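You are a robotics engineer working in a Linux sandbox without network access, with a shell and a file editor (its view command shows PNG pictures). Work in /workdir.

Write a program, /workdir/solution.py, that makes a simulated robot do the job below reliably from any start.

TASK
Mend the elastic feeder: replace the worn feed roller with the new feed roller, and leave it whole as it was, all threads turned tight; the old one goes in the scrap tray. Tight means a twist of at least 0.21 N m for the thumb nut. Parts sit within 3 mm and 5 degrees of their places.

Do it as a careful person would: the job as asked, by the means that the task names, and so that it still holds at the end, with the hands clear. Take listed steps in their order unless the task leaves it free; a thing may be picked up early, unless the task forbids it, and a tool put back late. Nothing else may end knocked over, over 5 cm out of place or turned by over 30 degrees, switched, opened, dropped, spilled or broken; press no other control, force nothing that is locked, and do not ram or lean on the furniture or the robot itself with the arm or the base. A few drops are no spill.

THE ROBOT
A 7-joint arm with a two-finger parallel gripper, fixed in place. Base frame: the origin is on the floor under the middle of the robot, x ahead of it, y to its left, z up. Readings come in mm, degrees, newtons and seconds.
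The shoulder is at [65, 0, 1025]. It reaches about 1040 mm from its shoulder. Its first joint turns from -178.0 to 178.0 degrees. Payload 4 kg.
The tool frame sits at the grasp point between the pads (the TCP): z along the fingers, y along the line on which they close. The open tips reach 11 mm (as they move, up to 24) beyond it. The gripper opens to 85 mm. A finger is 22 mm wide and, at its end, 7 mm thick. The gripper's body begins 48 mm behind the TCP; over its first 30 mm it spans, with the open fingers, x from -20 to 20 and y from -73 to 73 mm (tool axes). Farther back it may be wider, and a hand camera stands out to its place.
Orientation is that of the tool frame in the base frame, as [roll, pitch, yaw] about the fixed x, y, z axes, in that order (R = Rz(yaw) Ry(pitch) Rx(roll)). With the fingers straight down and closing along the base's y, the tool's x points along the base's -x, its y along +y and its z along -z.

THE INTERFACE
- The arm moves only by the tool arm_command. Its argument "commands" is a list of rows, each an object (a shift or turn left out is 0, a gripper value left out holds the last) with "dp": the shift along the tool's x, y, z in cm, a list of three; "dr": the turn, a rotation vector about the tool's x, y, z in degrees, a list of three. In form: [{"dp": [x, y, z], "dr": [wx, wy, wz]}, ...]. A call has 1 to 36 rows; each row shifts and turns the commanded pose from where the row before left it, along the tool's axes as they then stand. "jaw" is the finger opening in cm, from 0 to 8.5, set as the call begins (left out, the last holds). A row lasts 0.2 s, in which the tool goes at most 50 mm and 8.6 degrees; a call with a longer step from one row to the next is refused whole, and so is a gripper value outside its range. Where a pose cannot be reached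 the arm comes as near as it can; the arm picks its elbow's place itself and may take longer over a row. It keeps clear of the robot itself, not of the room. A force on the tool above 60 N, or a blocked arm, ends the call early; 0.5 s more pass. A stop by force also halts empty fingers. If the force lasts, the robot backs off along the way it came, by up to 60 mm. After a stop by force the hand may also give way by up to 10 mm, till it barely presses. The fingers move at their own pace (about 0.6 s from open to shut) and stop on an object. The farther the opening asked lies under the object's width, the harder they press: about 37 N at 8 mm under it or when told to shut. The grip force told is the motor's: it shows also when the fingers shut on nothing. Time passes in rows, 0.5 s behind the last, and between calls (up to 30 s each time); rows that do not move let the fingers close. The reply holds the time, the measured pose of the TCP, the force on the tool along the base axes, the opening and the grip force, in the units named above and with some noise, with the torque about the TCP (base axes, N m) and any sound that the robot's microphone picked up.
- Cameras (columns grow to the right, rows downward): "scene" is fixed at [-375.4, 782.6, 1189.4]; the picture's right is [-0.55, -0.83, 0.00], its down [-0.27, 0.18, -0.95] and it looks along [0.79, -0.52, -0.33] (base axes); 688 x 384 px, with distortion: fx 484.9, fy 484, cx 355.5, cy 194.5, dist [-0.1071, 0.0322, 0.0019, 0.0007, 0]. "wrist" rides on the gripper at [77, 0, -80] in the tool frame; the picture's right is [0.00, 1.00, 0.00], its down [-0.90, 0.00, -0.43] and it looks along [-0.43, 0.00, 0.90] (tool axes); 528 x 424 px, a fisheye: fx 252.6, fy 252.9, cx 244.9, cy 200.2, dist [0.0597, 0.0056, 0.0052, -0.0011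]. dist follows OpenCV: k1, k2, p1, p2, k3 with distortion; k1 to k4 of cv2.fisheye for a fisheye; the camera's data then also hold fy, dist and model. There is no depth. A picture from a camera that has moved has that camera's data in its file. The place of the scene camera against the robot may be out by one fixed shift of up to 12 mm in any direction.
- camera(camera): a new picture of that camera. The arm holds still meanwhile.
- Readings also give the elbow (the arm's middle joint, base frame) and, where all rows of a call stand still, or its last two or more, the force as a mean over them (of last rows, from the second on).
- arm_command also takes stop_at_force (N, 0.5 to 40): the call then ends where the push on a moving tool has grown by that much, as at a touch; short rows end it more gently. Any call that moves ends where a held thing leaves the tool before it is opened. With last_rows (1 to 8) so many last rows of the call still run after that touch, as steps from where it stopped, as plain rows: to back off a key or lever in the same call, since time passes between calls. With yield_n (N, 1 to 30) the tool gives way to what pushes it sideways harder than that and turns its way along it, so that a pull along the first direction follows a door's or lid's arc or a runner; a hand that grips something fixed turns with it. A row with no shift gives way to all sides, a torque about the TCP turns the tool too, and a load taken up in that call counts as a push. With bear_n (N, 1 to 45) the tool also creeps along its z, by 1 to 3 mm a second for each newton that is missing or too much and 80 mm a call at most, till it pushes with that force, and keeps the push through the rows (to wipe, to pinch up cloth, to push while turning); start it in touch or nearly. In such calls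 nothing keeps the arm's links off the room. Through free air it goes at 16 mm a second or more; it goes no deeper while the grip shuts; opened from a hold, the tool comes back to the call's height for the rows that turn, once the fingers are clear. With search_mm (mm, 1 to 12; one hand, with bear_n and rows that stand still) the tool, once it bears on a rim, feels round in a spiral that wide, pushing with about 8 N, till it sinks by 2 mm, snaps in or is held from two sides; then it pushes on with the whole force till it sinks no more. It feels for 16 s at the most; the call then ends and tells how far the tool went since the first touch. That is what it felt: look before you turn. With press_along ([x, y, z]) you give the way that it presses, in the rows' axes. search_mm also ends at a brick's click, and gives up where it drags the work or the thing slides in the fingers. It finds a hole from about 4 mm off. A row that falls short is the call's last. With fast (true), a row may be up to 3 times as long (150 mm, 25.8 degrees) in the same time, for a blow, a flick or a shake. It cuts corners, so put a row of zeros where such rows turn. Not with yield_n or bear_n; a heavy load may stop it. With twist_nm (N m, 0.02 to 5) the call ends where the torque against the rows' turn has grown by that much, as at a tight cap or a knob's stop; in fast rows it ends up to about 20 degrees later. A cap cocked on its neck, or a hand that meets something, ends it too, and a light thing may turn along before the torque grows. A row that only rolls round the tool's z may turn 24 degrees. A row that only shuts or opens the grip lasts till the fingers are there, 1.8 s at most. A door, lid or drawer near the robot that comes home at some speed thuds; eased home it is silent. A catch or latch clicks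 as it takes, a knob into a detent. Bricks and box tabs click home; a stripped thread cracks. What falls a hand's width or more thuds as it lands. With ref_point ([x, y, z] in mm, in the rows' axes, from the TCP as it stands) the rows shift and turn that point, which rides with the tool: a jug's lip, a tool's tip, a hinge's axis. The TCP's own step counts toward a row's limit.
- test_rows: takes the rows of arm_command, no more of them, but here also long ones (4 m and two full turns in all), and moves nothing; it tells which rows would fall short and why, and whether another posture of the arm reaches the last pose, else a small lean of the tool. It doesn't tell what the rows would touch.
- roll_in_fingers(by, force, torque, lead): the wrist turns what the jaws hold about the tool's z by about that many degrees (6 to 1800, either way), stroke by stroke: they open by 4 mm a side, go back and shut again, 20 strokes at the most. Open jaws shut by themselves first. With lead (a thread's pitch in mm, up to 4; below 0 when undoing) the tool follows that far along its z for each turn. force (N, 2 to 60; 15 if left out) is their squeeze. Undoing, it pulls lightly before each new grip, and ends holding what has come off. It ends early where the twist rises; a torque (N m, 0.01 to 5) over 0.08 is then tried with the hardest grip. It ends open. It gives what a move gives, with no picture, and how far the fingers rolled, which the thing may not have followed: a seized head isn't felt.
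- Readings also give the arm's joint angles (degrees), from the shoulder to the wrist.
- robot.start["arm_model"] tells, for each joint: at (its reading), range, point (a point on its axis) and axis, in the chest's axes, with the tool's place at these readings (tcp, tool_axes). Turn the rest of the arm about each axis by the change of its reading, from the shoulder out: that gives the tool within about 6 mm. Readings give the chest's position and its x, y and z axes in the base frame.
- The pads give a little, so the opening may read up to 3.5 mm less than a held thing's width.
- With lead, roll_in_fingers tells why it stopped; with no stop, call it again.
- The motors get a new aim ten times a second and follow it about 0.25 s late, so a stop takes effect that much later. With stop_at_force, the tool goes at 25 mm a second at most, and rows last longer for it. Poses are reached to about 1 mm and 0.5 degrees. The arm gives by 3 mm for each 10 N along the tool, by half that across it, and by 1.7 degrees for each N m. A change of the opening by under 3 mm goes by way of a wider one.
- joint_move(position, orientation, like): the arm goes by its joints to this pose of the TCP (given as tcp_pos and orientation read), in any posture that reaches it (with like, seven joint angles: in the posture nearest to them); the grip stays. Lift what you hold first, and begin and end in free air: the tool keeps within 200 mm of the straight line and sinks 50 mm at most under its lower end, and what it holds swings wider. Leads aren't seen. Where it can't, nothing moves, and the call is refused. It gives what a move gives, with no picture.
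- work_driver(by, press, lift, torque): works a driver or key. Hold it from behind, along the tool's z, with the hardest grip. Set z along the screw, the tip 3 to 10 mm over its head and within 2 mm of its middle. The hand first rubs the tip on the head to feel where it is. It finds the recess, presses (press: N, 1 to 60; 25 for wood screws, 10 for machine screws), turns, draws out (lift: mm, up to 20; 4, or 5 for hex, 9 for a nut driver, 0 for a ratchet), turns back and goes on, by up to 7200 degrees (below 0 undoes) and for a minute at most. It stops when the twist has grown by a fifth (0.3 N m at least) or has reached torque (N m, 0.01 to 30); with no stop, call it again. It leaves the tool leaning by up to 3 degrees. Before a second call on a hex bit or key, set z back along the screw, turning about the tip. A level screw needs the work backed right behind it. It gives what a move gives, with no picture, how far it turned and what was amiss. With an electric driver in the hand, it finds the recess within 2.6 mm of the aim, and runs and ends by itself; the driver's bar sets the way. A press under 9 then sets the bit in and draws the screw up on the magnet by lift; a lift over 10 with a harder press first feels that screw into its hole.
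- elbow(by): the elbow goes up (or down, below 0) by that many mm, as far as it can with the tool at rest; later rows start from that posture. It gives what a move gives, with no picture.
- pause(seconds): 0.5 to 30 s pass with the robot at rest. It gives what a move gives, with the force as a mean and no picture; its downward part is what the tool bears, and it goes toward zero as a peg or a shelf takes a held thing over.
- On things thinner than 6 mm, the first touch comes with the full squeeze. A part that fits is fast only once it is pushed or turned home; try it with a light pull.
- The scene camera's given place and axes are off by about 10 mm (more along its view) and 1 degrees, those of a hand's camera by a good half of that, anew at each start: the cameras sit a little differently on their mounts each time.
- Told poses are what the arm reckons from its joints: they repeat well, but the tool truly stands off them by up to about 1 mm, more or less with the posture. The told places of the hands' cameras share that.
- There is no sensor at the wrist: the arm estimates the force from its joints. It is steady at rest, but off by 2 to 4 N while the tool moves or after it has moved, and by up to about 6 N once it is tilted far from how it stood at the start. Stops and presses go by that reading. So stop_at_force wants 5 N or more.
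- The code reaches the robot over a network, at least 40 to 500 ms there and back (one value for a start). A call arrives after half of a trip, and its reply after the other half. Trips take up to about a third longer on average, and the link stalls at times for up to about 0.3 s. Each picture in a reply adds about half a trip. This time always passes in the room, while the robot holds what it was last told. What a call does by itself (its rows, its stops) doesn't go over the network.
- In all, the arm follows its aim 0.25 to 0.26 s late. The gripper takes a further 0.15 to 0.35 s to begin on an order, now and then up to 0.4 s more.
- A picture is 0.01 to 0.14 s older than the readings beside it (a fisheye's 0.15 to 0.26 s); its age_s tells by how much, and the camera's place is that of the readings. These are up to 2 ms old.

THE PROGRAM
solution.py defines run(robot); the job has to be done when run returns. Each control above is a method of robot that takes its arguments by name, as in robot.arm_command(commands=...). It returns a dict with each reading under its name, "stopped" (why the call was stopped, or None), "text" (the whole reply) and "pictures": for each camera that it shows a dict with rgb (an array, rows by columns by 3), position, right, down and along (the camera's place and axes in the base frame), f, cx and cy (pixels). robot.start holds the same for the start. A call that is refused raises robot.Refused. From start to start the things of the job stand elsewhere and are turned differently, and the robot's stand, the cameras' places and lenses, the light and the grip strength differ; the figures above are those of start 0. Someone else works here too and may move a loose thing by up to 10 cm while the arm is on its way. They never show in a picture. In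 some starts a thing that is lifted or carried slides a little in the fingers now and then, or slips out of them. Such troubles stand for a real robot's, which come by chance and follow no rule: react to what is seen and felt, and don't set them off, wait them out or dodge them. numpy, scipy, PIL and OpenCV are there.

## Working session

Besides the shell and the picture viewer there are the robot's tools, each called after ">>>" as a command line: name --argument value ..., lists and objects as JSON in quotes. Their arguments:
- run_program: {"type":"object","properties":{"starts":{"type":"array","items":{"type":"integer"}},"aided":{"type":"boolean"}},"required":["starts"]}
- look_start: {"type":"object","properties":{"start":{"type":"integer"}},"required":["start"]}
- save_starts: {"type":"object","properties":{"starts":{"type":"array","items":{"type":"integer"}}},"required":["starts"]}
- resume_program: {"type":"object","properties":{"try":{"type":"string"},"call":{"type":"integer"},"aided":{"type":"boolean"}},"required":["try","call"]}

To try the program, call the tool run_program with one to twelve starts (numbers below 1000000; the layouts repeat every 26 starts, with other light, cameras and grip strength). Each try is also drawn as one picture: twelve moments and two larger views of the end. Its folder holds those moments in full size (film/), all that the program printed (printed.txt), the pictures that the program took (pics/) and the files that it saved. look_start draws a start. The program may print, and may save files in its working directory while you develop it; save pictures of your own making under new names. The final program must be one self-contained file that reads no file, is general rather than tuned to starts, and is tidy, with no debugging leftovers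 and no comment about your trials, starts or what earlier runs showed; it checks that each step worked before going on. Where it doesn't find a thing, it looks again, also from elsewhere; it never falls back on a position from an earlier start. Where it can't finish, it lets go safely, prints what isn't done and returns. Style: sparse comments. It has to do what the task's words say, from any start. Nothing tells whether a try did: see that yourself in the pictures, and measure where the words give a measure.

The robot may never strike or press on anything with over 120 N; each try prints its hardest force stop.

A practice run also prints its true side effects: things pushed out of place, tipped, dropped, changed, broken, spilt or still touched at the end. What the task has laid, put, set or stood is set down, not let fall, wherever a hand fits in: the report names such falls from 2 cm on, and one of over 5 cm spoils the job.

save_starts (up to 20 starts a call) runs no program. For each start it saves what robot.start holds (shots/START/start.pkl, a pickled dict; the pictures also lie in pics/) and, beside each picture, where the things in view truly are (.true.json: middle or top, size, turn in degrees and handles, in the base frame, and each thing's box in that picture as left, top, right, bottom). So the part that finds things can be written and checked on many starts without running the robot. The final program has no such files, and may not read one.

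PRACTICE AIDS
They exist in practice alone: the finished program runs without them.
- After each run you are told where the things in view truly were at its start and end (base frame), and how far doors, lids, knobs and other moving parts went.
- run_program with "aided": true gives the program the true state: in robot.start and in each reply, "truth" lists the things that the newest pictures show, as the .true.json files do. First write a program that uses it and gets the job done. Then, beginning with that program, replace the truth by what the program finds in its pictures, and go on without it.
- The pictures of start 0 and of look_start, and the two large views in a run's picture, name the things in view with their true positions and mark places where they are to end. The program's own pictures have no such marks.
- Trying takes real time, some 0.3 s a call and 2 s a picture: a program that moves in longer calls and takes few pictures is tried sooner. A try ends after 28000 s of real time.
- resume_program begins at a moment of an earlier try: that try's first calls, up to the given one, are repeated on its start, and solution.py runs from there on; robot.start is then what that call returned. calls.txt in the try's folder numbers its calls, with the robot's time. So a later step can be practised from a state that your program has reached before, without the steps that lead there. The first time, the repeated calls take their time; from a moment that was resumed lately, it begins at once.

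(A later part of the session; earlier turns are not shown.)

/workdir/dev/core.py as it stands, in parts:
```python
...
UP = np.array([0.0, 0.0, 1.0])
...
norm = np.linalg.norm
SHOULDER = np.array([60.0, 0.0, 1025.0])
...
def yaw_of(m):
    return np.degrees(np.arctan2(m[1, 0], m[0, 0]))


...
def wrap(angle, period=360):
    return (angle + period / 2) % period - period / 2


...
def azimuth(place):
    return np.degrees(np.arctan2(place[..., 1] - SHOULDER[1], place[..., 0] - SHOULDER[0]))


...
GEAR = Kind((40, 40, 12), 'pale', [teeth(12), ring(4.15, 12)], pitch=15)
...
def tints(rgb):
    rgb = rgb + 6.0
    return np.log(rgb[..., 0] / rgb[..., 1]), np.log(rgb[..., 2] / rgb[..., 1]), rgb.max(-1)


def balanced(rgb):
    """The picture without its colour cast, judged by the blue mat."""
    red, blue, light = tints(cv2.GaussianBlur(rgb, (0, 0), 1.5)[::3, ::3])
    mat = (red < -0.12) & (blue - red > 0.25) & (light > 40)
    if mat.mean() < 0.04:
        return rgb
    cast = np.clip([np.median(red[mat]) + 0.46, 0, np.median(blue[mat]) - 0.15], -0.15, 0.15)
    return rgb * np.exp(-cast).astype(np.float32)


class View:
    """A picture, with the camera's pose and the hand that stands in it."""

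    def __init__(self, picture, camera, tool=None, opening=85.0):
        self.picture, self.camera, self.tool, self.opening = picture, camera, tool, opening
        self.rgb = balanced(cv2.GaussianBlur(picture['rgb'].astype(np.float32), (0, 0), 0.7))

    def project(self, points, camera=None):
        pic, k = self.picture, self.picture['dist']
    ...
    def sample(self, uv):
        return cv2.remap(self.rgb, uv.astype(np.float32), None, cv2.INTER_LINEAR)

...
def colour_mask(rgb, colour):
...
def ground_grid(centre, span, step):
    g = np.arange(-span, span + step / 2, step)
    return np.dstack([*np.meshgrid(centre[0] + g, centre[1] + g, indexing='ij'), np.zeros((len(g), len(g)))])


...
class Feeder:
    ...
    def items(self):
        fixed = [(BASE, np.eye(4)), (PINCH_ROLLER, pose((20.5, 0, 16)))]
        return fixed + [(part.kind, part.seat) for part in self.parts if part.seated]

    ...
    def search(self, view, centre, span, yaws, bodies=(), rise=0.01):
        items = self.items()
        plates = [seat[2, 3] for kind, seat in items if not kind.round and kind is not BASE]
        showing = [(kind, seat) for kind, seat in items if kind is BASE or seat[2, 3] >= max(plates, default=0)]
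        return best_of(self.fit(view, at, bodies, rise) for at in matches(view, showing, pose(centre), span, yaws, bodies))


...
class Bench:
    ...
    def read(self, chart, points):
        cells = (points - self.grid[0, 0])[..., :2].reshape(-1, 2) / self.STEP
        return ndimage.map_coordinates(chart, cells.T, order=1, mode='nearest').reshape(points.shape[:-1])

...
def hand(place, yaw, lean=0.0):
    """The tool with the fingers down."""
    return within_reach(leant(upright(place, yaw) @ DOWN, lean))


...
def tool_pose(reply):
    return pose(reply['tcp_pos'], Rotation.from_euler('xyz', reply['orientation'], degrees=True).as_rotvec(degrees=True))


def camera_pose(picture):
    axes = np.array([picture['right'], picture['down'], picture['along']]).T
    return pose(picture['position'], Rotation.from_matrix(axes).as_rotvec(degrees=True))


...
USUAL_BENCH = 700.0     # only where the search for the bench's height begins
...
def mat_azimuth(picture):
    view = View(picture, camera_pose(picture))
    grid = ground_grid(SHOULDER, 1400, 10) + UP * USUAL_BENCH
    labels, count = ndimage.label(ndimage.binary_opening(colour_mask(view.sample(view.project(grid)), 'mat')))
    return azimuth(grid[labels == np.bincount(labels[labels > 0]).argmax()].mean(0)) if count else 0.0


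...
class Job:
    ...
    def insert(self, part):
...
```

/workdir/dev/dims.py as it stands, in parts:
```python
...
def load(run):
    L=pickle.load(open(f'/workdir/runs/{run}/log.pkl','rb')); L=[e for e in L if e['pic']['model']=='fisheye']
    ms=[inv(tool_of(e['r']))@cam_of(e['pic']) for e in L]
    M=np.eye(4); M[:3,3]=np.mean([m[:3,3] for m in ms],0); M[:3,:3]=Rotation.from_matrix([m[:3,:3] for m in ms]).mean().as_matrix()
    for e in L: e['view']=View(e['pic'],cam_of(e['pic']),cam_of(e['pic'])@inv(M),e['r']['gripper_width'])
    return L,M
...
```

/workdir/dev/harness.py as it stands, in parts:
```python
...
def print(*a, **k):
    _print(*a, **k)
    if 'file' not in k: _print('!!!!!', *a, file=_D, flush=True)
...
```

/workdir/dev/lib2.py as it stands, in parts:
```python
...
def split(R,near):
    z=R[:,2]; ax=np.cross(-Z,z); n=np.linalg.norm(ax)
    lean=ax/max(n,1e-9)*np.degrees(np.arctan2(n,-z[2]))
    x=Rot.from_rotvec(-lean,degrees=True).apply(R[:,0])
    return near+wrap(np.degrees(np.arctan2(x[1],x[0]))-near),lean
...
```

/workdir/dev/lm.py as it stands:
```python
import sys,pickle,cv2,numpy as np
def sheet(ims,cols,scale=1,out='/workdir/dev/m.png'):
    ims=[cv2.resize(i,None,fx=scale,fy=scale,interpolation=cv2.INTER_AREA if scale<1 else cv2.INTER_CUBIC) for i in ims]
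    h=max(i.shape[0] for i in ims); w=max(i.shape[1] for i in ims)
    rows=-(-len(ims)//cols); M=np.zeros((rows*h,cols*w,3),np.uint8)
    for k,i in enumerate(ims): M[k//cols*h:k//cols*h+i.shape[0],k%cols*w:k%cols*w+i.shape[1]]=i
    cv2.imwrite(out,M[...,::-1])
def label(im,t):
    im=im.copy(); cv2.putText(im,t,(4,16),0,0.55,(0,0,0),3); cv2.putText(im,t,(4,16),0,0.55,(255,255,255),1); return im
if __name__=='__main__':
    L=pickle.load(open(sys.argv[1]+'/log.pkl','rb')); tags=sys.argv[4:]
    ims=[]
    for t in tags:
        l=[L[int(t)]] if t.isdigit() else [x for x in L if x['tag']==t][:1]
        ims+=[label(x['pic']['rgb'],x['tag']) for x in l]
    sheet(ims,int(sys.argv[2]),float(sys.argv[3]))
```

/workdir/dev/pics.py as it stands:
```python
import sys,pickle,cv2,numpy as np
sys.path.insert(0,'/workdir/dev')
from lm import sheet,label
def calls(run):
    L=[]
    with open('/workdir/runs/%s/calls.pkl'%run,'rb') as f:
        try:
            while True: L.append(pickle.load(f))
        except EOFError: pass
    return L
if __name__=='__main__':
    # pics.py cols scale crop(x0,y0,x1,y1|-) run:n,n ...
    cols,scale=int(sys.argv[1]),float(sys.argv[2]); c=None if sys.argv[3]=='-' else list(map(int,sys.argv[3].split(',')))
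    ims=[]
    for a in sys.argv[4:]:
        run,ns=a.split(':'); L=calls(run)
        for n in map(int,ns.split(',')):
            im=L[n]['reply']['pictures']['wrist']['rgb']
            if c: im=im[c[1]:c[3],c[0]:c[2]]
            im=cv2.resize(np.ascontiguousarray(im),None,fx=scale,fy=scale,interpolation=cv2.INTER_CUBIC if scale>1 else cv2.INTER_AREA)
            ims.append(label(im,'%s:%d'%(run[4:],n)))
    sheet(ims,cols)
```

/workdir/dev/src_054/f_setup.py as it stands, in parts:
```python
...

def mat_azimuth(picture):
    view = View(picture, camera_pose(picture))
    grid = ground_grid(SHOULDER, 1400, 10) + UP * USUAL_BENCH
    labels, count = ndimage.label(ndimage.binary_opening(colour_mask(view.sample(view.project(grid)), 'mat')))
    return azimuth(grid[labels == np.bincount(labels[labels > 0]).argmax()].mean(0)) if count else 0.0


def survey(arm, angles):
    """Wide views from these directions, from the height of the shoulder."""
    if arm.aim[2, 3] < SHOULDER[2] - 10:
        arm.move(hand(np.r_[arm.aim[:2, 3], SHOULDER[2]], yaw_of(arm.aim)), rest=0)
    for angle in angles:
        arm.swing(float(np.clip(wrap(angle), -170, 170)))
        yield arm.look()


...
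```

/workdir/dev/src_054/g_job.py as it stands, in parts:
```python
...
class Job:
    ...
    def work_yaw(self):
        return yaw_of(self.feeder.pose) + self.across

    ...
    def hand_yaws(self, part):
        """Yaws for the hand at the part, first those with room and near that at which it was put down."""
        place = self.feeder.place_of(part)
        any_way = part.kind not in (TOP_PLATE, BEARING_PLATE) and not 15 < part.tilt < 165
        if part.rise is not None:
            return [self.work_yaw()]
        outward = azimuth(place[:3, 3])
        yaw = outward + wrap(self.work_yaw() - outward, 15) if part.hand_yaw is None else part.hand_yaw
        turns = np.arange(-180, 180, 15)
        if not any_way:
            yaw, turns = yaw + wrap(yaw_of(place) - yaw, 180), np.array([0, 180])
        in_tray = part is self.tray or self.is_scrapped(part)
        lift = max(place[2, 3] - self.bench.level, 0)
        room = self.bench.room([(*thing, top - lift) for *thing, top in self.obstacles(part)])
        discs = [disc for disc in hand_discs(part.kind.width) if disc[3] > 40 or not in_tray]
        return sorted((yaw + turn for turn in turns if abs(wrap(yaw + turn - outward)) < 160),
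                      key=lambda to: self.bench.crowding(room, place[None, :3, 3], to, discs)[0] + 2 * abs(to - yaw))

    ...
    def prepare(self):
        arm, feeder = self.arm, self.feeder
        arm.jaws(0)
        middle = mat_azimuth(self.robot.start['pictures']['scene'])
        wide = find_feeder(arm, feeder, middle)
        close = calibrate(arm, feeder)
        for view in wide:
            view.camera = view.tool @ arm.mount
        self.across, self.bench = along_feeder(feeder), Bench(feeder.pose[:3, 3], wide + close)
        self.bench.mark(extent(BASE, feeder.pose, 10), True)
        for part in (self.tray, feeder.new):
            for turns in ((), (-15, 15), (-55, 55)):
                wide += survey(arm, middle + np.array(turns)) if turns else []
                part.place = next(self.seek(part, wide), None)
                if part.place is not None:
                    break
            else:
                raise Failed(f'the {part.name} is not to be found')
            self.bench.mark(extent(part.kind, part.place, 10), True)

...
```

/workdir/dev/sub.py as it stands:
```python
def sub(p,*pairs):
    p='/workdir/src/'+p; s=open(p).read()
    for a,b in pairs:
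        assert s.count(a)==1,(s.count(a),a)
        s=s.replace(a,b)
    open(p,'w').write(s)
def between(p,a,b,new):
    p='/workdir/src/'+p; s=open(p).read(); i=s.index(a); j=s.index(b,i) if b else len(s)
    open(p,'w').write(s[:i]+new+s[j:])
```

>>> save_starts --starts '[5120,5121,5122,5123,5124,5125,5126,5127,5128,5129,5130,5131,5132,5133,5134,5135,5136,5137,5138,5139]'

```text
shots/5120: start.pkl, pics/000_scene.true.json, pics/000_wrist.true.json
shots/5121: start.pkl, pics/000_scene.true.json, pics/000_wrist.true.json
shots/5122: start.pkl, pics/000_scene.true.json, pics/000_wrist.true.json
shots/5123: start.pkl, pics/000_scene.true.json, pics/000_wrist.true.json
shots/5124: start.pkl, pics/000_scene.true.json, pics/000_wrist.true.json
shots/5125: start.pkl, pics/000_scene.true.json, pics/000_wrist.true.json
shots/5126: start.pkl, pics/000_scene.true.json, pics/000_wrist.true.json
shots/5127: start.pkl, pics/000_scene.true.json, pics/000_wrist.true.json
shots/5128: start.pkl, pics/000_scene.true.json, pics/000_wrist.true.json
shots/5129: start.pkl, pics/000_scene.true.json, pics/000_wrist.true.json
shots/5130: start.pkl, pics/000_scene.true.json, pics/000_wrist.true.json
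shots/5131: start.pkl, pics/000_scene.true.json, pics/000_wrist.true.json
shots/5132: start.pkl, pics/000_scene.true.json, pics/000_wrist.true.json
shots/5133: start.pkl, pics/000_scene.true.json, pics/000_wrist.true.json
shots/5134: start.pkl, pics/000_scene.true.json, pics/000_wrist.true.json
shots/5135: start.pkl, pics/000_scene.true.json, pics/000_wrist.true.json
shots/5136: start.pkl, pics/000_scene.true.json, pics/000_wrist.true.json
shots/5137: start.pkl, pics/000_scene.true.json, pics/000_wrist.true.json
shots/5138: start.pkl, pics/000_scene.true.json, pics/000_wrist.true.json
shots/5139: start.pkl, pics/000_scene.true.json, pics/000_wrist.true.json
```

```bash
cd /workdir; python - <<'E'
import sys; sys.path.insert(0,'dev')
from sub import *
between('b_vision.py','def balanced(rgb):','class View:','''def balanced(rgb, on_hand):
    """The picture without its colour cast, judged by the black hand or the grey room, then by the blue mat."""
    small = cv2.GaussianBlur(rgb, (0, 0), 1.5)[::3, ::3]
    red, blue, light = tints(small[-30:, 30:-30] if on_hand else small)
    grey = light <= np.percentile(light, 50 if on_hand else 100)
    cast = np.array([np.median(red[grey]), 0, np.median(blue[grey])])
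    red, blue, light = tints(small * np.exp(-cast))
    mat = (red < -0.12) & (blue - red > 0.25) & (light > 40)
    if mat.mean() > 0.04:
        cast += np.clip([np.median(red[mat]) + 0.46, 0, np.median(blue[mat]) - 0.15], -0.15, 0.15)
    gain = np.exp(-cast)
    return np.minimum(rgb * gain, 255 * gain.min()).astype(np.float32)


''')
sub('b_vision.py',("(0, 0), 0.7))","(0, 0), 0.7), tool is not None)"))
E
python dev/build.py; cd dev; cat > t_cam.py <<'E'
import pickle,glob,sys,cv2,numpy as np,json
from core import *
from lm import sheet,label
rows=[];az=[]
for d in glob.glob('/workdir/shots/*'):
    s=int(d.split('/')[-1]); st=pickle.load(open(d+'/start.pkl','rb')); pic=st['pictures']['wrist']
    v=View(pic,camera_pose(pic),tool_pose(st)); raw=cv2.GaussianBlur(pic['rgb'].astype(np.float32),(0,0),0.7)
    k=(v.rgb.max(2)<150)&(raw.min(2)>10); g=-np.log(np.median(v.rgb[k]/raw[k],0))
    m=colour_mask(v.rgb,'mat'); f=pic['rgb'].astype(np.float32).mean(2)
    hp=f-cv2.GaussianBlur(f,(0,0),1.2); hand=raw.max(2)<50; hand[:330]=0; hand[:,:90]=0; hand[:,-90:]=0
    gr=lambda x:np.hypot(*np.gradient(x)); g1=gr(cv2.GaussianBlur(f,(0,0),0.5)); g2=gr(cv2.GaussianBlur(f,(0,0),2)); e=g2>np.percentile(g2,98)
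    rows.append((s,g[0],g[2],np.median(raw.max(2)[m]) if m.any() else 0,np.median(raw.max(2)[hand]),np.median(abs(hp[hand]))*1.5,np.percentile(g1[e],80)/np.percentile(g2[e],80),m.mean()))
    T=json.load(open(d+'/pics/000_scene.true.json')); T=T if isinstance(T,list) else T.get('things',T)
    c=[t['centre'] for t in T if isinstance(t,dict) and t.get('name')=='elastic feeder base']
    az.append((s%26,s,mat_azimuth(st['pictures']['scene'])))
R=np.array(rows); names='start red blue matlight handlight noise sharp matshare'.split()
for i in range(1,7):
    o=R[np.argsort(R[:,i])]; print(names[i],'low',[(int(r[0]),round(r[i],2)) for r in o[:4]],'median %.2f'%np.median(R[:,i]),'high',[(int(r[0]),round(r[i],2)) for r in o[-4:]])
for L in range(26):
    a=np.array([x[1:] for x in az if x[0]==L]); m=np.median(a[:,1]); bad=a[abs(a[:,1]-m)>12]
    if len(bad): print('layout',L,'az %.0f'%m,bad.round().tolist())
E
python t_cam.py 2>&1 | sed 's/np.float64//g'
```

```text
red low [(96, (-0.4)), (5126, (-0.11)), (5028, (-0.09)), (5085, (-0.08))] median 0.01 high [(5108, (0.15)), (5003, (0.15)), (5002, (0.16)), (5081, (0.34))]
blue low [(5081, (-0.15)), (5032, (-0.11)), (5003, (-0.1)), (5033, (-0.09))] median -0.01 high [(5049, (0.06)), (5071, (0.07)), (5007, (0.07)), (96, (0.2))]
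matlight low [(5005, (108.25)), (5081, (126.39)), (5057, (131.44)), (5044, (143.4))] median 192.24 high [(5074, (234.27)), (5136, (243.0)), (5098, (245.75)), (5034, (247.22))]
handlight low [(5005, (9.9)), (5057, (15.78)), (23, (16.47)), (17, (17.0))] median 26.34 high [(5136, (37.11)), (5034, (38.68)), (5019, (38.78)), (5098, (40.81))]
noise low [(5101, (0.6)), (5072, (0.6)), (5126, (0.62)), (5103, (0.62))] median 1.19 high [(5074, (2.4)), (5111, (2.57)), (5, (2.65)), (5001, (2.84))]
sharp low [(5128, (1.61)), (5032, (1.61)), (5046, (1.64)), (5103, (1.64))] median 1.99 high [(5052, (2.35)), (5060, (2.35)), (23, (2.41)), (5067, (2.44))]
layout 0 az 28 [[0.0, 41.0]]
layout 1 az -83 [[1.0, -60.0]]
layout 2 az -68 [[5072.0, -52.0], [2.0, -88.0], [5124.0, -89.0]]
layout 3 az 45 [[3.0, 63.0], [5073.0, 32.0]]
layout 5 az -22 [[5.0, 8.0], [5049.0, 2.0], [5023.0, -53.0], [5101.0, -48.0]]
layout 8 az -22 [[5052.0, -51.0]]
layout 9 az -24 [[5001.0, -39.0], [5105.0, -44.0]]
layout 12 az 2 [[5082.0, -157.0]]
layout 15 az 30 [[5111.0, 6.0], [15.0, 8.0]]
layout 16 az -25 [[5008.0, -45.0], [5138.0, 153.0], [5060.0, -46.0], [16.0, 147.0]]
layout 17 az 31 [[5009.0, 3.0], [5061.0, -2.0]]
layout 20 az -40 [[5038.0, -24.0]]
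layout 21 az -13 [[5117.0, -27.0], [5039.0, 6.0]]
layout 22 az -66 [[5014.0, -36.0], [5118.0, -105.0], [5066.0, -108.0]]
layout 23 az -11 [[5015.0, -30.0], [5119.0, -30.0]]
```

```bash
cd /workdir/dev; cat > t_az.py <<'E'
import pickle,glob,sys,cv2,numpy as np,json
from core import *
from lm import sheet,label
ims=[]
for s in map(int,sys.argv[1:]):
    pic=pickle.load(open('/workdir/shots/%d/start.pkl'%s,'rb'))['pictures']['scene']; v=View(pic,camera_pose(pic))
    im=v.rgb.clip(0,255).astype(np.uint8); im[colour_mask(v.rgb,'mat')]=(255,0,255)
    ims.append(label(cv2.resize(np.hstack([pic['rgb'],im]),None,fx=0.5,fy=0.5,interpolation=cv2.INTER_AREA),'%d az %.0f cam %s'%(s,mat_azimuth(pic),np.round(pic['position']))))
sheet(ims,2)
E
python t_az.py 5082 5138 16 5017
```

```text
(no output)
```

View /workdir/dev/m.png

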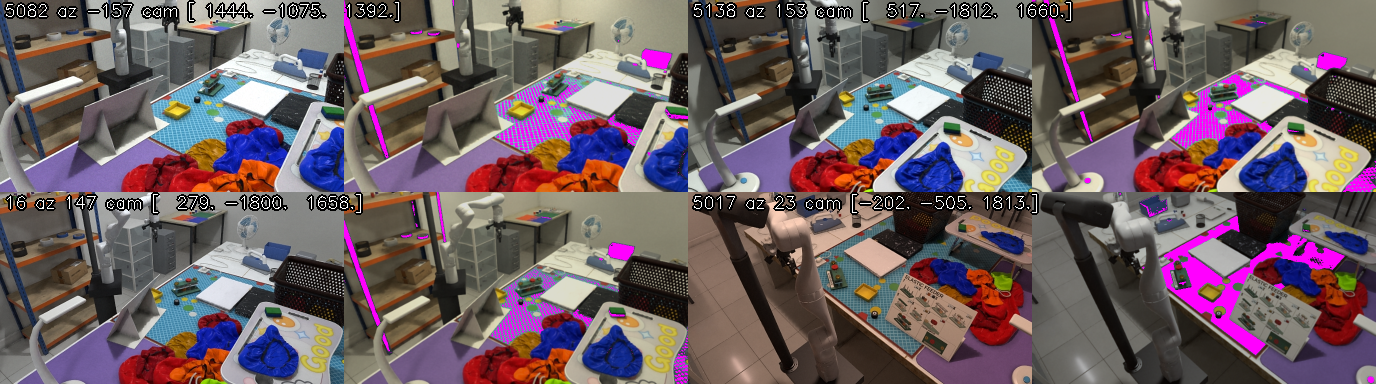

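```bash
cd /workdir/dev; cat > t_az2.py <<'E'
import pickle,glob,sys,cv2,numpy as np,json
from core import *
def new(picture):
    view = View(picture, camera_pose(picture))
    grid = ground_grid(SHOULDER, 1000, 10) + UP * USUAL_BENCH
    mat = colour_mask(cv2.GaussianBlur(view.sample(view.project(grid)), (0, 0), 1), 'mat')
    mat &= norm((grid - SHOULDER)[..., :2], axis=2) < R
    peak = grid.reshape(-1, 3)[ndimage.gaussian_filter(mat * 1.0, 10).argmax()]
    return azimuth(grid[mat & (norm(grid - peak, axis=2) < 450)].mean(0)) if mat.any() else 0.0
rows=[]
for d in glob.glob('/workdir/shots/*'):
    s=int(d.split('/')[-1]); pic=pickle.load(open(d+'/start.pkl','rb'))['pictures']['scene']
    T=[]
    for c in ('scene','wrist'):
        t=json.load(open(d+'/pics/000_%s.true.json'%c)); T+=t if isinstance(t,list) else t['things']
    f=[azimuth(np.array(t['centre'])) for t in T if t.get('name')=='elastic feeder base']
    t=[azimuth(np.array(t.get('centre',t.get('top')))) for t in T if t.get('name') in('scrap','scrap tray')]
    if not(f and t): continue
    r=[s,f[0],t[0],mat_azimuth(pic)]
    for R in (800,1000): r.append(new(pic))
    rows.append(r)
A=np.array(rows); print(len(A))
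for k in (3,4,5):
    ef,et=wrap(A[:,k]-A[:,1]),wrap(A[:,k]-A[:,2]); print(k,'feeder',np.percentile(ef,[0,5,50,95,100]).round(),'tray',np.percentile(et,[0,5,50,95,100]).round())
E
python t_az2.py
```

```text
163
3 feeder [-177.  -35.  -15.   20.  174.] tray [-176.  -13.   17.   43.   61.]
4 feeder [-115.  -41.  -23.   13.   18.] tray [-99. -20.   9.  38.  55.]
5 feeder [-137.  -40.  -25.   15.   20.] tray [-120.  -20.    7.   43.   57.]
```

```bash
cd /workdir/dev; python - <<'E'
s=open('t_az2.py').read()
s=s.replace('''def new(picture):
    view = View(picture, camera_pose(picture))
''','''def new(st):
    views = [View(p, camera_pose(p), tool_pose(st) if n == 'wrist' else None) for n, p in st['pictures'].items()]
''').replace("mat = colour_mask(cv2.GaussianBlur(view.sample(view.project(grid)), (0, 0), 1), 'mat')","mat = np.any([colour_mask(cv2.GaussianBlur(view.sample(view.project(grid)), (0, 0), 1), 'mat') for view in views], 0)").replace("r.append(new(pic))","r.append(new(pickle.load(open(d+'/start.pkl','rb'))))").replace("(800,1000)","(750,900)")
s+="\nprint(A[abs(wrap(A[:,4]-A[:,1]))>45].round())\n"
open('t_az2.py','w').write(s)
E
python t_az2.py
```

```text
163
3 feeder [-177.  -35.  -15.   20.  174.] tray [-176.  -13.   17.   43.   61.]
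4 feeder [-47. -36. -17.  14.  19.] tray [-24. -13.  18.  45.  47.]
5 feeder [-49. -37. -14.  15.  20.] tray [-26. -13.  22.  48.  52.]
[[ 5.081e+03  1.000e+00 -2.200e+01 -1.900e+01 -4.600e+01 -4.700e+01]]
```

```bash
cd /workdir; python - <<'E'
import sys; sys.path.insert(0,'dev')
from sub import *
between('f_setup.py','def mat_azimuth(picture):','def survey(','''def mat_azimuth(start):
    """The direction of the mat's near part, from the first pictures."""
    views = [View(picture, camera_pose(picture), tool_pose(start) if name == 'wrist' else None)
             for name, picture in start['pictures'].items()]
    grid = ground_grid(SHOULDER, 750, 10) + UP * USUAL_BENCH
    mat = np.any([colour_mask(cv2.GaussianBlur(view.sample(view.project(grid)), (0, 0), 1), 'mat') for view in views], 0)
    mat &= norm((grid - SHOULDER)[..., :2], axis=2) < 750
    densest = grid.reshape(-1, 3)[ndimage.gaussian_filter(mat * 1.0, 10).argmax()]
    return azimuth(grid[mat & (norm(grid - densest, axis=2) < 450)].mean(0)) if mat.any() else 0.0


''')
sub('g_job.py',("mat_azimuth(self.robot.start['pictures']['scene'])","mat_azimuth(self.robot.start)"))
E
python dev/build.py dev/harness.py
```

```text
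(no output)
```

>>> run_program --starts '[96,5081,5005,5034,5001,5128]' --aided true

```text
start 96: the program ran to its end; ended at 1016 s after 347 calls; force stops 0; side effects: none; picture: runs/062_start96/film.png
truly, at the start (base frame, mm): elastic feeder base middle [358.0, -588.0, 754.0], turned -157.0 degrees; feed roller middle [49.0, -482.0, 719.0], turned 43.0 degrees; pinch roller middle [339.0, -596.0, 735.0], turned -157.0 degrees; bearing plate middle [358.0, -588.0, 758.0], turned -157.0 degrees; gear middle [376.0, -580.0, 768.0], turned -157.0 degrees; gear middle [339.0, -596.0, 768.0], turned -149.0 degrees; top plate middle [358.0, -588.0, 781.0], turned -157.0 degrees; hand wheel middle [376.0, -580.0, 794.0], turned -157.0 degrees; thumb nut middle [429.0, -557.0, 792.0], turned -157.0 degrees; thumb nut middle [286.0, -618.0, 792.0], turned -157.0 degrees; worn feed roller middle [376.0, -580.0, 735.0], turned -157.0 degrees; scrap top [91.0, -602.0, 708.0], turned -10.0 degrees; iron plug middle [640.0, -570.0, 725.0], turned 0.0 degrees
truly, at the end (base frame, mm): elastic feeder base middle [358.0, -587.0, 754.0], turned -157.0 degrees; feed roller middle [377.0, -579.0, 735.0], turned 163.0 degrees; pinch roller middle [339.0, -595.0, 735.0], turned -157.0 degrees; bearing plate middle [358.0, -588.0, 758.0], turned -157.0 degrees; gear middle [339.0, -596.0, 768.0], turned -149.0 degrees; top plate middle [358.0, -587.0, 781.0], turned -156.0 degrees; hand wheel middle [377.0, -580.0, 794.0], turned -156.0 degrees; thumb nut middle [429.0, -557.0, 792.0], turned -35.0 degrees; thumb nut middle [286.0, -618.0, 792.0], turned -38.0 degrees; worn feed roller middle [91.0, -603.0, 723.0], turned 98.0 degrees; scrap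 top [91.0, -602.0, 708.0], turned -10.0 degrees; iron plug middle [640.0, -570.0, 725.0], turned 0.0 degrees; scrap tray middle [91.0, -602.0, 720.0], turned -10.0 degrees; poly mailer middle [380.0, -898.0, 734.0], its own corners [[173.0, -1022.0, 733.0], [573.0, -1041.0, 735.0], [587.0, -774.0, 733.0], [187.0, -755.0, 733.0]], 100% lying open; banded mailer bundle middle [380.0, -900.0, 718.0], turned -4.0 degrees
The feeder is mended.

start 5081: the program ran to its end; ended at 1069 s after 357 calls; force stops 0; side effects: none; picture: runs/062_start5081/film.png
truly, at the start (base frame, mm): elastic feeder base middle [667.0, 13.0, 754.0], turned -151.0 degrees; feed roller middle [489.0, -70.0, 719.0], turned -42.0 degrees; pinch roller middle [649.0, 3.0, 735.0], turned -151.0 degrees; bearing plate middle [667.0, 13.0, 758.0], turned -151.0 degrees; gear middle [685.0, 23.0, 768.0], turned -151.0 degrees; gear middle [649.0, 3.0, 768.0], turned -143.0 degrees; top plate middle [667.0, 13.0, 781.0], turned -151.0 degrees; hand wheel middle [685.0, 23.0, 794.0], turned -151.0 degrees; thumb nut middle [735.0, 51.0, 792.0], turned -151.0 degrees; thumb nut middle [599.0, -25.0, 792.0], turned -151.0 degrees; worn feed roller middle [685.0, 23.0, 735.0], turned -151.0 degrees; scrap top [539.0, -192.0, 708.0], turned 152.0 degrees
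truly, at the end (base frame, mm): elastic feeder base middle [667.0, 13.0, 754.0], turned -151.0 degrees; feed roller middle [684.0, 22.0, 735.0], turned 18.0 degrees; pinch roller middle [649.0, 3.0, 735.0], turned -151.0 degrees; bearing plate middle [667.0, 13.0, 758.0], turned -150.0 degrees; gear middle [685.0, 23.0, 768.0], turned -151.0 degrees; gear middle [649.0, 3.0, 768.0], turned -143.0 degrees; top plate middle [667.0, 13.0, 781.0], turned -150.0 degrees; hand wheel middle [685.0, 23.0, 794.0], turned -150.0 degrees; thumb nut middle [735.0, 51.0, 792.0], turned -101.0 degrees; thumb nut middle [599.0, -26.0, 792.0], turned -151.0 degrees; worn feed roller middle [540.0, -192.0, 723.0], turned 165.0 degrees; scrap top [539.0, -192.0, 708.0], turned 152.0 degrees; iron plug middle [856.0, 191.0, 725.0], turned 45.0 degrees; scrap tray middle [539.0, -192.0, 720.0], turned 152.0 degrees; poly mailer middle [904.0, -225.0, 734.0], its own corners [[845.0, -459.0, 733.0], [1141.0, -190.0, 735.0], [962.0, 9.0, 733.0], [666.0, -260.0, 733.0]], 100% lying open; banded mailer bundle middle [905.0, -226.0, 718.0], turned 41.0 degrees
The feeder is mended.

start 5005: the program ran to its end; ended at 1003 s after 392 calls; force stops 0; side effects: none; picture: runs/062_start5005/film.png
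truly, at the start (base frame, mm): elastic feeder base middle [384.0, 357.0, 754.0], turned -19.0 degrees; feed roller middle [611.0, 189.0, 719.0], turned 165.0 degrees; pinch roller middle [404.0, 351.0, 735.0], turned -19.0 degrees; bearing plate middle [384.0, 357.0, 758.0], turned -19.0 degrees; gear middle [365.0, 364.0, 768.0], turned -19.0 degrees; gear middle [404.0, 351.0, 768.0], turned -11.0 degrees; top plate middle [384.0, 357.0, 781.0], turned -19.0 degrees; hand wheel middle [365.0, 364.0, 794.0], turned -19.0 degrees; thumb nut middle [310.0, 382.0, 792.0], turned -19.0 degrees; thumb nut middle [458.0, 332.0, 792.0], turned -19.0 degrees; worn feed roller middle [365.0, 364.0, 735.0], turned -19.0 degrees; scrap top [677.0, 74.0, 708.0], turned 22.0 degrees; scrap tray middle [677.0, 74.0, 720.0], turned 22.0 degrees
truly, at the end (base frame, mm): elastic feeder base middle [384.0, 357.0, 754.0], turned -19.0 degrees; feed roller middle [364.0, 364.0, 735.0], turned 120.0 degrees; pinch roller middle [404.0, 351.0, 735.0], turned -19.0 degrees; bearing plate middle [384.0, 357.0, 758.0], turned -19.0 degrees; gear middle [365.0, 364.0, 768.0], turned -18.0 degrees; gear middle [404.0, 351.0, 768.0], turned -19.0 degrees; top plate middle [385.0, 357.0, 781.0], turned -19.0 degrees; hand wheel middle [365.0, 364.0, 794.0], turned -11.0 degrees; thumb nut middle [310.0, 383.0, 792.0], turned -90.0 degrees; thumb nut middle [458.0, 332.0, 792.0], turned -58.0 degrees; worn feed roller middle [678.0, 74.0, 723.0], turned 11.0 degrees; scrap top [677.0, 74.0, 708.0], turned 22.0 degrees; iron plug middle [233.0, 502.0, 725.0], turned 135.0 degrees; poly mailer middle [649.0, 550.0, 734.0], its own corners [[883.0, 492.0, 733.0], [614.0, 787.0, 735.0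], [415.0, 608.0, 733.0], [685.0, 313.0, 733.0]], 100% lying open; banded mailer bundle middle [651.0, 552.0, 718.0], turned 131.0 degrees
The feeder is mended.

start 5034: the program ran to its end; ended at 1006 s after 391 calls; force stops 0; side effects: none; picture: runs/062_start5034/film.png
truly, at the start (base frame, mm): elastic feeder base middle [658.0, -227.0, 754.0], turned -165.0 degrees; feed roller middle [554.0, -390.0, 719.0], turned -110.0 degrees; pinch roller middle [638.0, -232.0, 735.0], turned -165.0 degrees; bearing plate middle [658.0, -227.0, 758.0], turned -165.0 degrees; gear middle [638.0, -232.0, 768.0], turned -157.0 degrees; top plate middle [658.0, -227.0, 781.0], turned -165.0 degrees; hand wheel middle [678.0, -221.0, 794.0], turned -165.0 degrees; thumb nut middle [733.0, -206.0, 792.0], turned -165.0 degrees; thumb nut middle [583.0, -248.0, 792.0], turned -165.0 degrees; worn feed roller middle [678.0, -221.0, 735.0], turned -165.0 degrees; scrap top [398.0, -247.0, 708.0], turned -52.0 degrees; scrap tray middle [398.0, -247.0, 720.0], turned -52.0 degrees
truly, at the end (base frame, mm): elastic feeder base middle [658.0, -227.0, 754.0], turned -165.0 degrees; feed roller middle [678.0, -222.0, 735.0], turned -50.0 degrees; pinch roller middle [638.0, -232.0, 735.0], turned -165.0 degrees; bearing plate middle [658.0, -227.0, 758.0], turned -165.0 degrees; top plate middle [658.0, -227.0, 781.0], turned -164.0 degrees; hand wheel middle [678.0, -222.0, 794.0], turned -165.0 degrees; thumb nut middle [733.0, -206.0, 792.0], turned -91.0 degrees; thumb nut middle [582.0, -247.0, 792.0], turned -105.0 degrees; worn feed roller middle [398.0, -244.0, 723.0], turned 165.0 degrees; scrap top [398.0, -247.0, 708.0], turned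 -52.0 degrees; poly mailer middle [939.0, -331.0, 734.0], its own corners [[881.0, -565.0, 733.0], [1176.0, -296.0, 735.0], [997.0, -97.0, 733.0], [702.0, -366.0, 733.0]], 100% lying open; banded mailer bundle middle [940.0, -332.0, 718.0], turned 41.0 degrees; scrap tray middle [398.0, -247.0, 720.0], turned -52.0 degrees; iron plug middle [891.0, 85.0, 725.0], turned 45.0 degrees
top plate: it slipped from the fingers; trying again
The feeder is mended.

start 5001: the program ran to its end; ended at 1033 s after 399 calls; force stops 0; side effects: none; picture: runs/062_start5001/film.png
truly, at the start (base frame, mm): elastic feeder base middle [555.0, -111.0, 754.0], turned 180.0 degrees; feed roller middle [341.0, -192.0, 719.0], turned -137.0 degrees; pinch roller middle [534.0, -111.0, 735.0], turned 180.0 degrees; bearing plate middle [555.0, -111.0, 758.0], turned 180.0 degrees; gear middle [575.0, -112.0, 768.0], turned 180.0 degrees; gear middle [534.0, -111.0, 768.0], turned -173.0 degrees; top plate middle [555.0, -111.0, 781.0], turned 180.0 degrees; hand wheel middle [575.0, -112.0, 794.0], turned 180.0 degrees; thumb nut middle [633.0, -112.0, 792.0], turned 180.0 degrees; thumb nut middle [477.0, -111.0, 792.0], turned 180.0 degrees; worn feed roller middle [575.0, -112.0, 735.0], turned 180.0 degrees; scrap top [318.0, -332.0, 708.0], turned -135.0 degrees; poly mailer middle [833.0, -225.0, 734.0], its own corners [[775.0, -459.0, 733.0], [1070.0, -190.0, 735.0], [891.0, 9.0, 733.0], [596.0, -260.0, 733.0]], 100% lying open; scrap tray middle [318.0, -332.0, 720.0], turned -135.0 degrees; banded mailer bundle middle [834.0, -226.0, 718.0], turned 41.0 degrees
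truly, at the end (base frame, mm): elastic feeder base middle [555.0, -111.0, 754.0], turned 180.0 degrees; feed roller middle [575.0, -112.0, 735.0], turned -78.0 degrees; pinch roller middle [534.0, -111.0, 735.0], turned 180.0 degrees; bearing plate middle [555.0, -111.0, 758.0], turned 179.0 degrees; gear middle [575.0, -111.0, 768.0], turned 179.0 degrees; gear middle [534.0, -111.0, 768.0], turned -173.0 degrees; top plate middle [555.0, -111.0, 781.0], turned 179.0 degrees; hand wheel middle [575.0, -111.0, 794.0], turned 179.0 degrees; thumb nut middle [633.0, -112.0, 792.0], turned -134.0 degrees; thumb nut middle [477.0, -111.0, 792.0], turned -165.0 degrees; worn feed roller middle [315.0, -332.0, 723.0], turned 135.0 degrees; scrap top [318.0, -332.0, 708.0], turned -135.0 degrees; poly mailer middle [833.0, -225.0, 734.0], its own corners [[775.0, -459.0, 733.0], [1070.0, -190.0, 735.0], [891.0, 9.0, 733.0], [596.0, -260.0, 733.0]], 100% lying open; banded mailer bundle middle [834.0, -226.0, 718.0], turned 41.0 degrees; scrap tray middle [318.0, -332.0, 720.0], turned -135.0 degrees; iron plug middle [785.0, 191.0, 725.0], turned 45.0 degrees
top plate: it slipped from the fingers; trying again
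worn feed roller: it slipped from the fingers; trying again
hand wheel: it slipped from the fingers; trying again
The feeder is mended.

start 5128: the program ran to its end; ended at 935 s after 354 calls; force stops 0; side effects: none; picture: runs/062_start5128/film.png
truly, at the start (base frame, mm): elastic feeder base middle [635.0, -39.0, 754.0], turned -145.0 degrees; feed roller middle [532.0, -220.0, 719.0], turned -154.0 degrees; pinch roller middle [618.0, -51.0, 735.0], turned -145.0 degrees; bearing plate middle [635.0, -39.0, 758.0], turned -145.0 degrees; top plate middle [635.0, -39.0, 781.0], turned -145.0 degrees; hand wheel middle [652.0, -27.0, 794.0], turned -145.0 degrees; thumb nut middle [699.0, 6.0, 792.0], turned -145.0 degrees; thumb nut middle [571.0, -83.0, 792.0], turned -145.0 degrees; worn feed roller middle [652.0, -27.0, 735.0], turned -145.0 degrees; scrap top [292.0, -251.0, 708.0], turned -95.0 degrees
truly, at the end (base frame, mm): elastic feeder base middle [635.0, -39.0, 754.0], turned -145.0 degrees; bearing plate middle [635.0, -39.0, 758.0], turned -145.0 degrees; top plate middle [636.0, -39.0, 781.0], turned -145.0 degrees; hand wheel middle [652.0, -27.0, 794.0], turned -145.0 degrees; thumb nut middle [699.0, 5.0, 792.0], turned -73.0 degrees; thumb nut middle [571.0, -84.0, 792.0], turned -97.0 degrees; worn feed roller middle [292.0, -251.0, 723.0], turned 125.0 degrees; scrap top [292.0, -251.0, 708.0], turned -95.0 degrees; iron plug middle [785.0, 191.0, 725.0], turned 45.0 degrees; poly mailer middle [833.0, -225.0, 734.0], its own corners [[775.0, -459.0, 733.0], [1070.0, -190.0, 735.0], [891.0, 9.0, 733.0], [596.0, -260.0, 733.0]], 100% lying open; banded mailer bundle middle [834.0, -226.0, 718.0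], turned 41.0 degrees
The feeder is mended.
```

```bash
cd /workdir; sed -n '/fit the gear/,/fit the top/p' runs/062_start5005/dbg.txt | grep -E "# (recog|see_grasp)|====|pic" | cut -c1-200; python - <<'E'
import glob,re
for r in sorted(glob.glob('runs/0[356]*/dbg.txt')):
    s=open(r).read()
    if 'is mended' not in s or '===== fit the gear' not in s: continue
    s=s[s.index('===== fit the gear'):s.index('===== fit the top')]
    out=[]
    for k,part in enumerate(s.split('===== fit the gear')[1:]):
        m=re.findall(r'recognise gear q(\S+) .* yaw (\S+)/(\S+) tilt',part); f=re.findall(r'track True.* yaw (\S+)/',part)
        if m and f:
            q,t,e=map(float,m[-1]); w=lambda a:(a+7.5)%15-7.5
            out.append('err %.1f seen %.1f q%.2f'%(w(t-float(f[-1])-7.5*(1-k)),w(e-float(f[-1])-7.5*(1-k)),q))
    print(r[5:-8],out)
E
```

```text
===== fit the gear real 729
231 pic vantages/look/look
     # recognise gear q0.72 [705.3 248.6 703.8] true [705.0, 248.0, 710.0] err [ 0.3  0.6 -0.2] yaw -12.0/-11.7 tilt 0 
232 568 pick/travel/move n=3 jaw=5.4 [704.7, 249.0, 845.7] [-180.0, 0.3, -18.9] F [-0.3, -0.4, -1.2] w 54.3 j7 -43   
233 573 pick/reach_down n=24 sf=10 [704.3, 249.0, 728.5] [-180.0, 0.3, -18.9] F [0.0, -0.4, 0.1] w 54.3 j7 -44   
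234 575 pick/grip/jaws n=1 jaw=3.1 [704.1, 249.1, 728.2] [-180.0, 0.3, -18.9] F [0.0, -1.0, -0.5] w 40.1 j7 -44   
235 577 pick/rise n=8 [704.6, 249.1, 846.7] [-180.0, 0.3, -18.9] F [-0.4, -0.8, -1.8] w 40.1 j7 -43   
240 pic vantages/look/look
     # see_grasp gear q0.72 off [0. 0. 0.] rot [0. 0. 0.] true [405.0, 350.0, 828.0] err [-0.3  0.9 -0.7] yaw -12.0/-18.6 tilt 0 
247 pic vantages/look/look
     # recognise gear q0.64 [404.5 351.8 761.8] true [404.0, 351.0, 768.0] err [ 0.5  0.8 -0.2] yaw -19.0/-4.1 tilt 0 
===== fit the gear real 756
249 pic vantages/look/look
     # recognise gear q0.82 [614.1 264.  703.8] true [614.0, 263.0, 710.0] err [ 0.1  1.  -0.2] yaw -64.0/-63.5 tilt 0 
250 602 pick/travel/move n=3 jaw=5.4 [614.3, 264.2, 845.9] [-179.9, 0.1, -63.4] F [0.5, 0.1, -0.2] w 53.6 j7 -89   
251 607 pick/reach_down n=24 sf=10 [614.2, 264.5, 728.2] [-179.9, 0.1, -63.3] F [-0.2, -0.9, 0.0] w 53.6 j7 -89   
252 608 pick/grip/jaws n=1 jaw=3.1 [614.3, 264.6, 728.2] [-179.9, 0.1, -63.8] F [-0.3, -0.8, 0.2] w 39.1 j7 -89   
253 610 pick/rise n=8 [614.0, 264.3, 846.1] [-179.9, 0.1, -63.8] F [0.7, -1.3, -0.7] w 39.1 j7 -89   
257 pic vantages/look/look
     # see_grasp gear q0.82 off [0. 0. 0.] rot [0. 0. 0.] true [366.0, 364.0, 828.0] err [-0.6  0.8 -0.4] yaw -19.0/-18.8 tilt 0 
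263 pic vantages/look/look
     # recognise gear q0.51 [365.6 364.7 762.2] true [365.0, 364.0, 768.0] err [0.6 0.7 0.2] yaw -18.0/-17.4 tilt 0 
===== fit the top plate real 784
035_start78 ['err -0.5 seen 0.0 q0.54', 'err -1.0 seen -1.2 q0.61']
035_start80 ['err 0.5 seen 3.3 q0.51', 'err 0.0 seen 0.8 q0.64']
035_start85 ['err 0.5 seen 0.1 q0.64', 'err 0.0 seen 0.3 q0.61']
035_start87 ['err -0.5 seen -0.6 q0.57', 'err 0.0 seen 0.2 q0.55']
035_start88 ['err -1.5 seen -1.5 q0.68', 'err -1.0 seen -1.3 q0.66']
035_start89 ['err 0.5 seen 0.3 q0.68', 'err 0.0 seen -0.7 q0.61']
054_start91 ['err -1.5 seen -1.1 q0.76', 'err 0.0 seen 0.4 q0.70']
054_start92 ['err -0.5 seen 0.1 q0.69', 'err 0.0 seen 0.5 q0.62']
054_start93 ['err -0.5 seen -1.2 q0.71', 'err -1.0 seen -0.9 q0.69']
054_start94 ['err 0.5 seen 0.6 q0.49', 'err 1.0 seen 1.0 q0.57']
054_start98 ['err 0.5 seen 1.0 q0.48', 'err 0.0 seen -0.6 q0.61']
062_start5001 ['err -0.5 seen -0.5 q0.78', 'err -1.0 seen -1.3 q0.73']
062_start5005 ['err -7.5 seen 7.4 q0.64', 'err 1.0 seen 1.6 q0.51']
062_start5034 ['err 0.5 seen 0.2 q0.63', 'err 0.0 seen 0.2 q0.59']
062_start5081 ['err 0.5 seen 0.3 q0.63', 'err 0.0 seen 0.3 q0.65']
062_start5128 ['err -1.5 seen -1.5 q0.58', 'err -1.0 seen -1.0 q0.59']
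062_start96 ['err 0.5 seen 0.1 q0.47', 'err 0.0 seen 0.4 q0.63']
```

```bash
cd /workdir; python - <<'E'
import sys; sys.path.insert(0,'dev')
from sub import *
sub('g_job.py',('''        if part.rise is not None:
            return [self.work_yaw()]
        outward = azimuth(place[:3, 3])
        yaw = outward + wrap(self.work_yaw() - outward, 15) if part.hand_yaw is None else part.hand_yaw
        turns''','''        outward, yaw = azimuth(place[:3, 3]), self.work_yaw()
        if part.rise is None:
            yaw = outward + wrap(yaw - outward, 15) if part.hand_yaw is None else part.hand_yaw
        if part.kind is GEAR:
            yaw += wrap(yaw_of(place) - yaw, GEAR.pitch)
        if part.rise is not None:
            return [yaw]
        turns'''))
E
python - <<'E'
import glob,re,collections
for r in sorted(glob.glob('/workdir/runs/06*/dbg.txt')):
    s=open(r).read(); d=collections.defaultdict(list)
    for n,q in re.findall(r'# recognise (.*?) q(\S+)',s): d[n].append(float(q))
    print(r[14:-8],'rec min',{k[:8]:min(v) for k,v in d.items()},'track min',min(map(float,re.findall(r'# track \w+ q(\S+)',s))),'grasp unseen',re.findall(r'see_grasp (.*?) q\S+ off \[ ?-?0\. +-?0\. +-?0\.\]',s))
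E
python dev/pics.py 4 0.7 - 062_start5005:240,257,247,263 062_start5034:8,14,16,18
```

```text
062_start5001 rec min {'hand whe': 0.61, 'thumb nu': 0.65, 'top plat': 0.63, 'gear': 0.73, 'bearing ': 0.64, 'worn fee': 0.69, 'new feed': 0.69} track min 0.43 grasp unseen ['gear']
062_start5005 rec min {'hand whe': 0.5, 'thumb nu': 0.49, 'top plat': 0.59, 'gear': 0.51, 'bearing ': 0.46, 'worn fee': 0.57, 'scrap tr': 0.83, 'new feed': 0.51} track min 0.41 grasp unseen ['gear', 'gear']
062_start5034 rec min {'hand whe': 0.55, 'thumb nu': 0.63, 'top plat': 0.58, 'gear': 0.48, 'bearing ': 0.63, 'worn fee': 0.61, 'scrap tr': 0.7, 'new feed': 0.65} track min 0.44 grasp unseen []
062_start5081 rec min {'hand whe': 0.56, 'thumb nu': 0.64, 'top plat': 0.65, 'gear': 0.61, 'bearing ': 0.52, 'worn fee': 0.54, 'scrap tr': 0.79, 'new feed': 0.64} track min 0.49 grasp unseen []
062_start5128 rec min {'hand whe': 0.46, 'thumb nu': 0.52, 'top plat': 0.55, 'gear': 0.58, 'bearing ': 0.55, 'worn fee': 0.57, 'scrap tr': 0.86, 'new feed': 0.65} track min 0.41 grasp unseen []
062_start96 rec min {'hand whe': 0.53, 'thumb nu': 0.62, 'top plat': 0.66, 'gear': 0.47, 'bearing ': 0.65, 'worn fee': 0.53, 'scrap tr': 0.83, 'new feed': 0.61} track min 0.49 grasp unseen []Traceback (most recent call last):
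  File "/workdir/dev/pics.py", line 18, in <module>
    im=L[n]['reply']['pictures']['wrist']['rgb']
       ~~~~~~~~~~~~~~~~~~~~~~~~~^^^^^^^^^
KeyError: 'wrist'
```

View /workdir/dev/m.png

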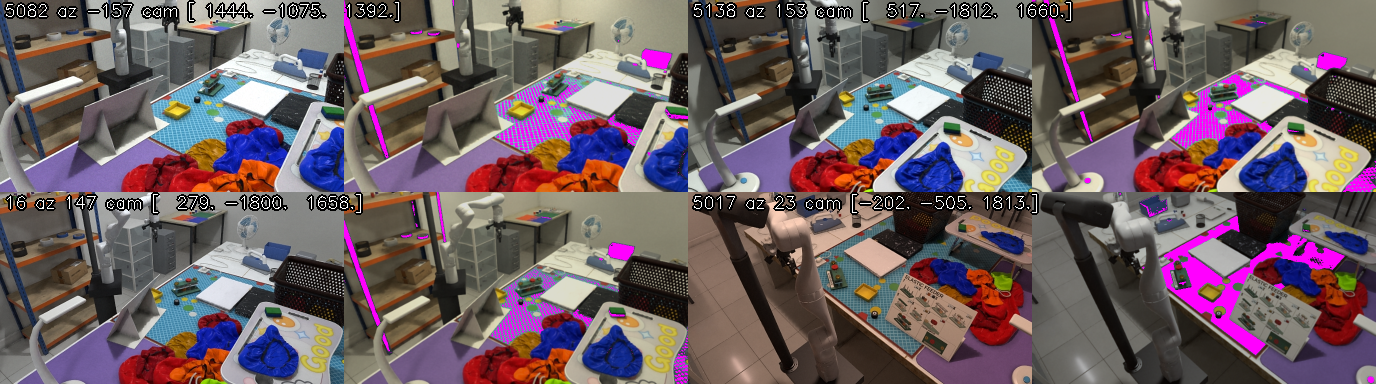

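```bash
cd /workdir; python - <<'E'
import glob,re,collections
for r in sorted(glob.glob('/workdir/runs/0[56]*/dbg.txt')):
    step='';n=0;out=[];who=''
    for l in open(r):
        if l.startswith('====='): step=l[6:].split(' real')[0]
        m=re.match(r' *(\d+) pic (\S+)',l)
        if m: n=m.group(1)
        m=re.search(r'# track (\w+) q(\S+).*?(err \[.*?\]|$)',l)
        if m and (float(m.group(2))<0.5 or m.group(1)=='False'): out.append('%s %s %s %s'%(n,step.replace('the ','').replace('take off','off'),m.group(1)[0],m.group(2)))
    if out: print(r[14:-8],out)
E
python dev/pics.py 4 0.7 - 062_start5005:240,257,247,263
```

```text
054_start92 ['309 fit thumb nut T 0.49', '315 fit thumb nut T 0.47']
054_start93 ['286 fit thumb nut T 0.47']
054_start94 ['307 fit thumb nut T 0.47', '336 fit thumb nut T 0.44', '342 fit thumb nut T 0.49']
054_start98 ['274 fit thumb nut T 0.49']
062_start5001 ['311 fit thumb nut F 0.43']
062_start5005 ['339 fit thumb nut F 0.41']
062_start5034 ['319 fit thumb nut F 0.44', '348 fit thumb nut T 0.47']
062_start5081 ['285 fit thumb nut T 0.49']
062_start5128 ['42 off thumb nut T 0.48', '195 fit new feed roller T 0.46', '309 fit thumb nut F 0.41', '312 fit thumb nut T 0.48', '339 fit thumb nut T 0.46']
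062_start96 ['269 fit thumb nut T 0.49']
```

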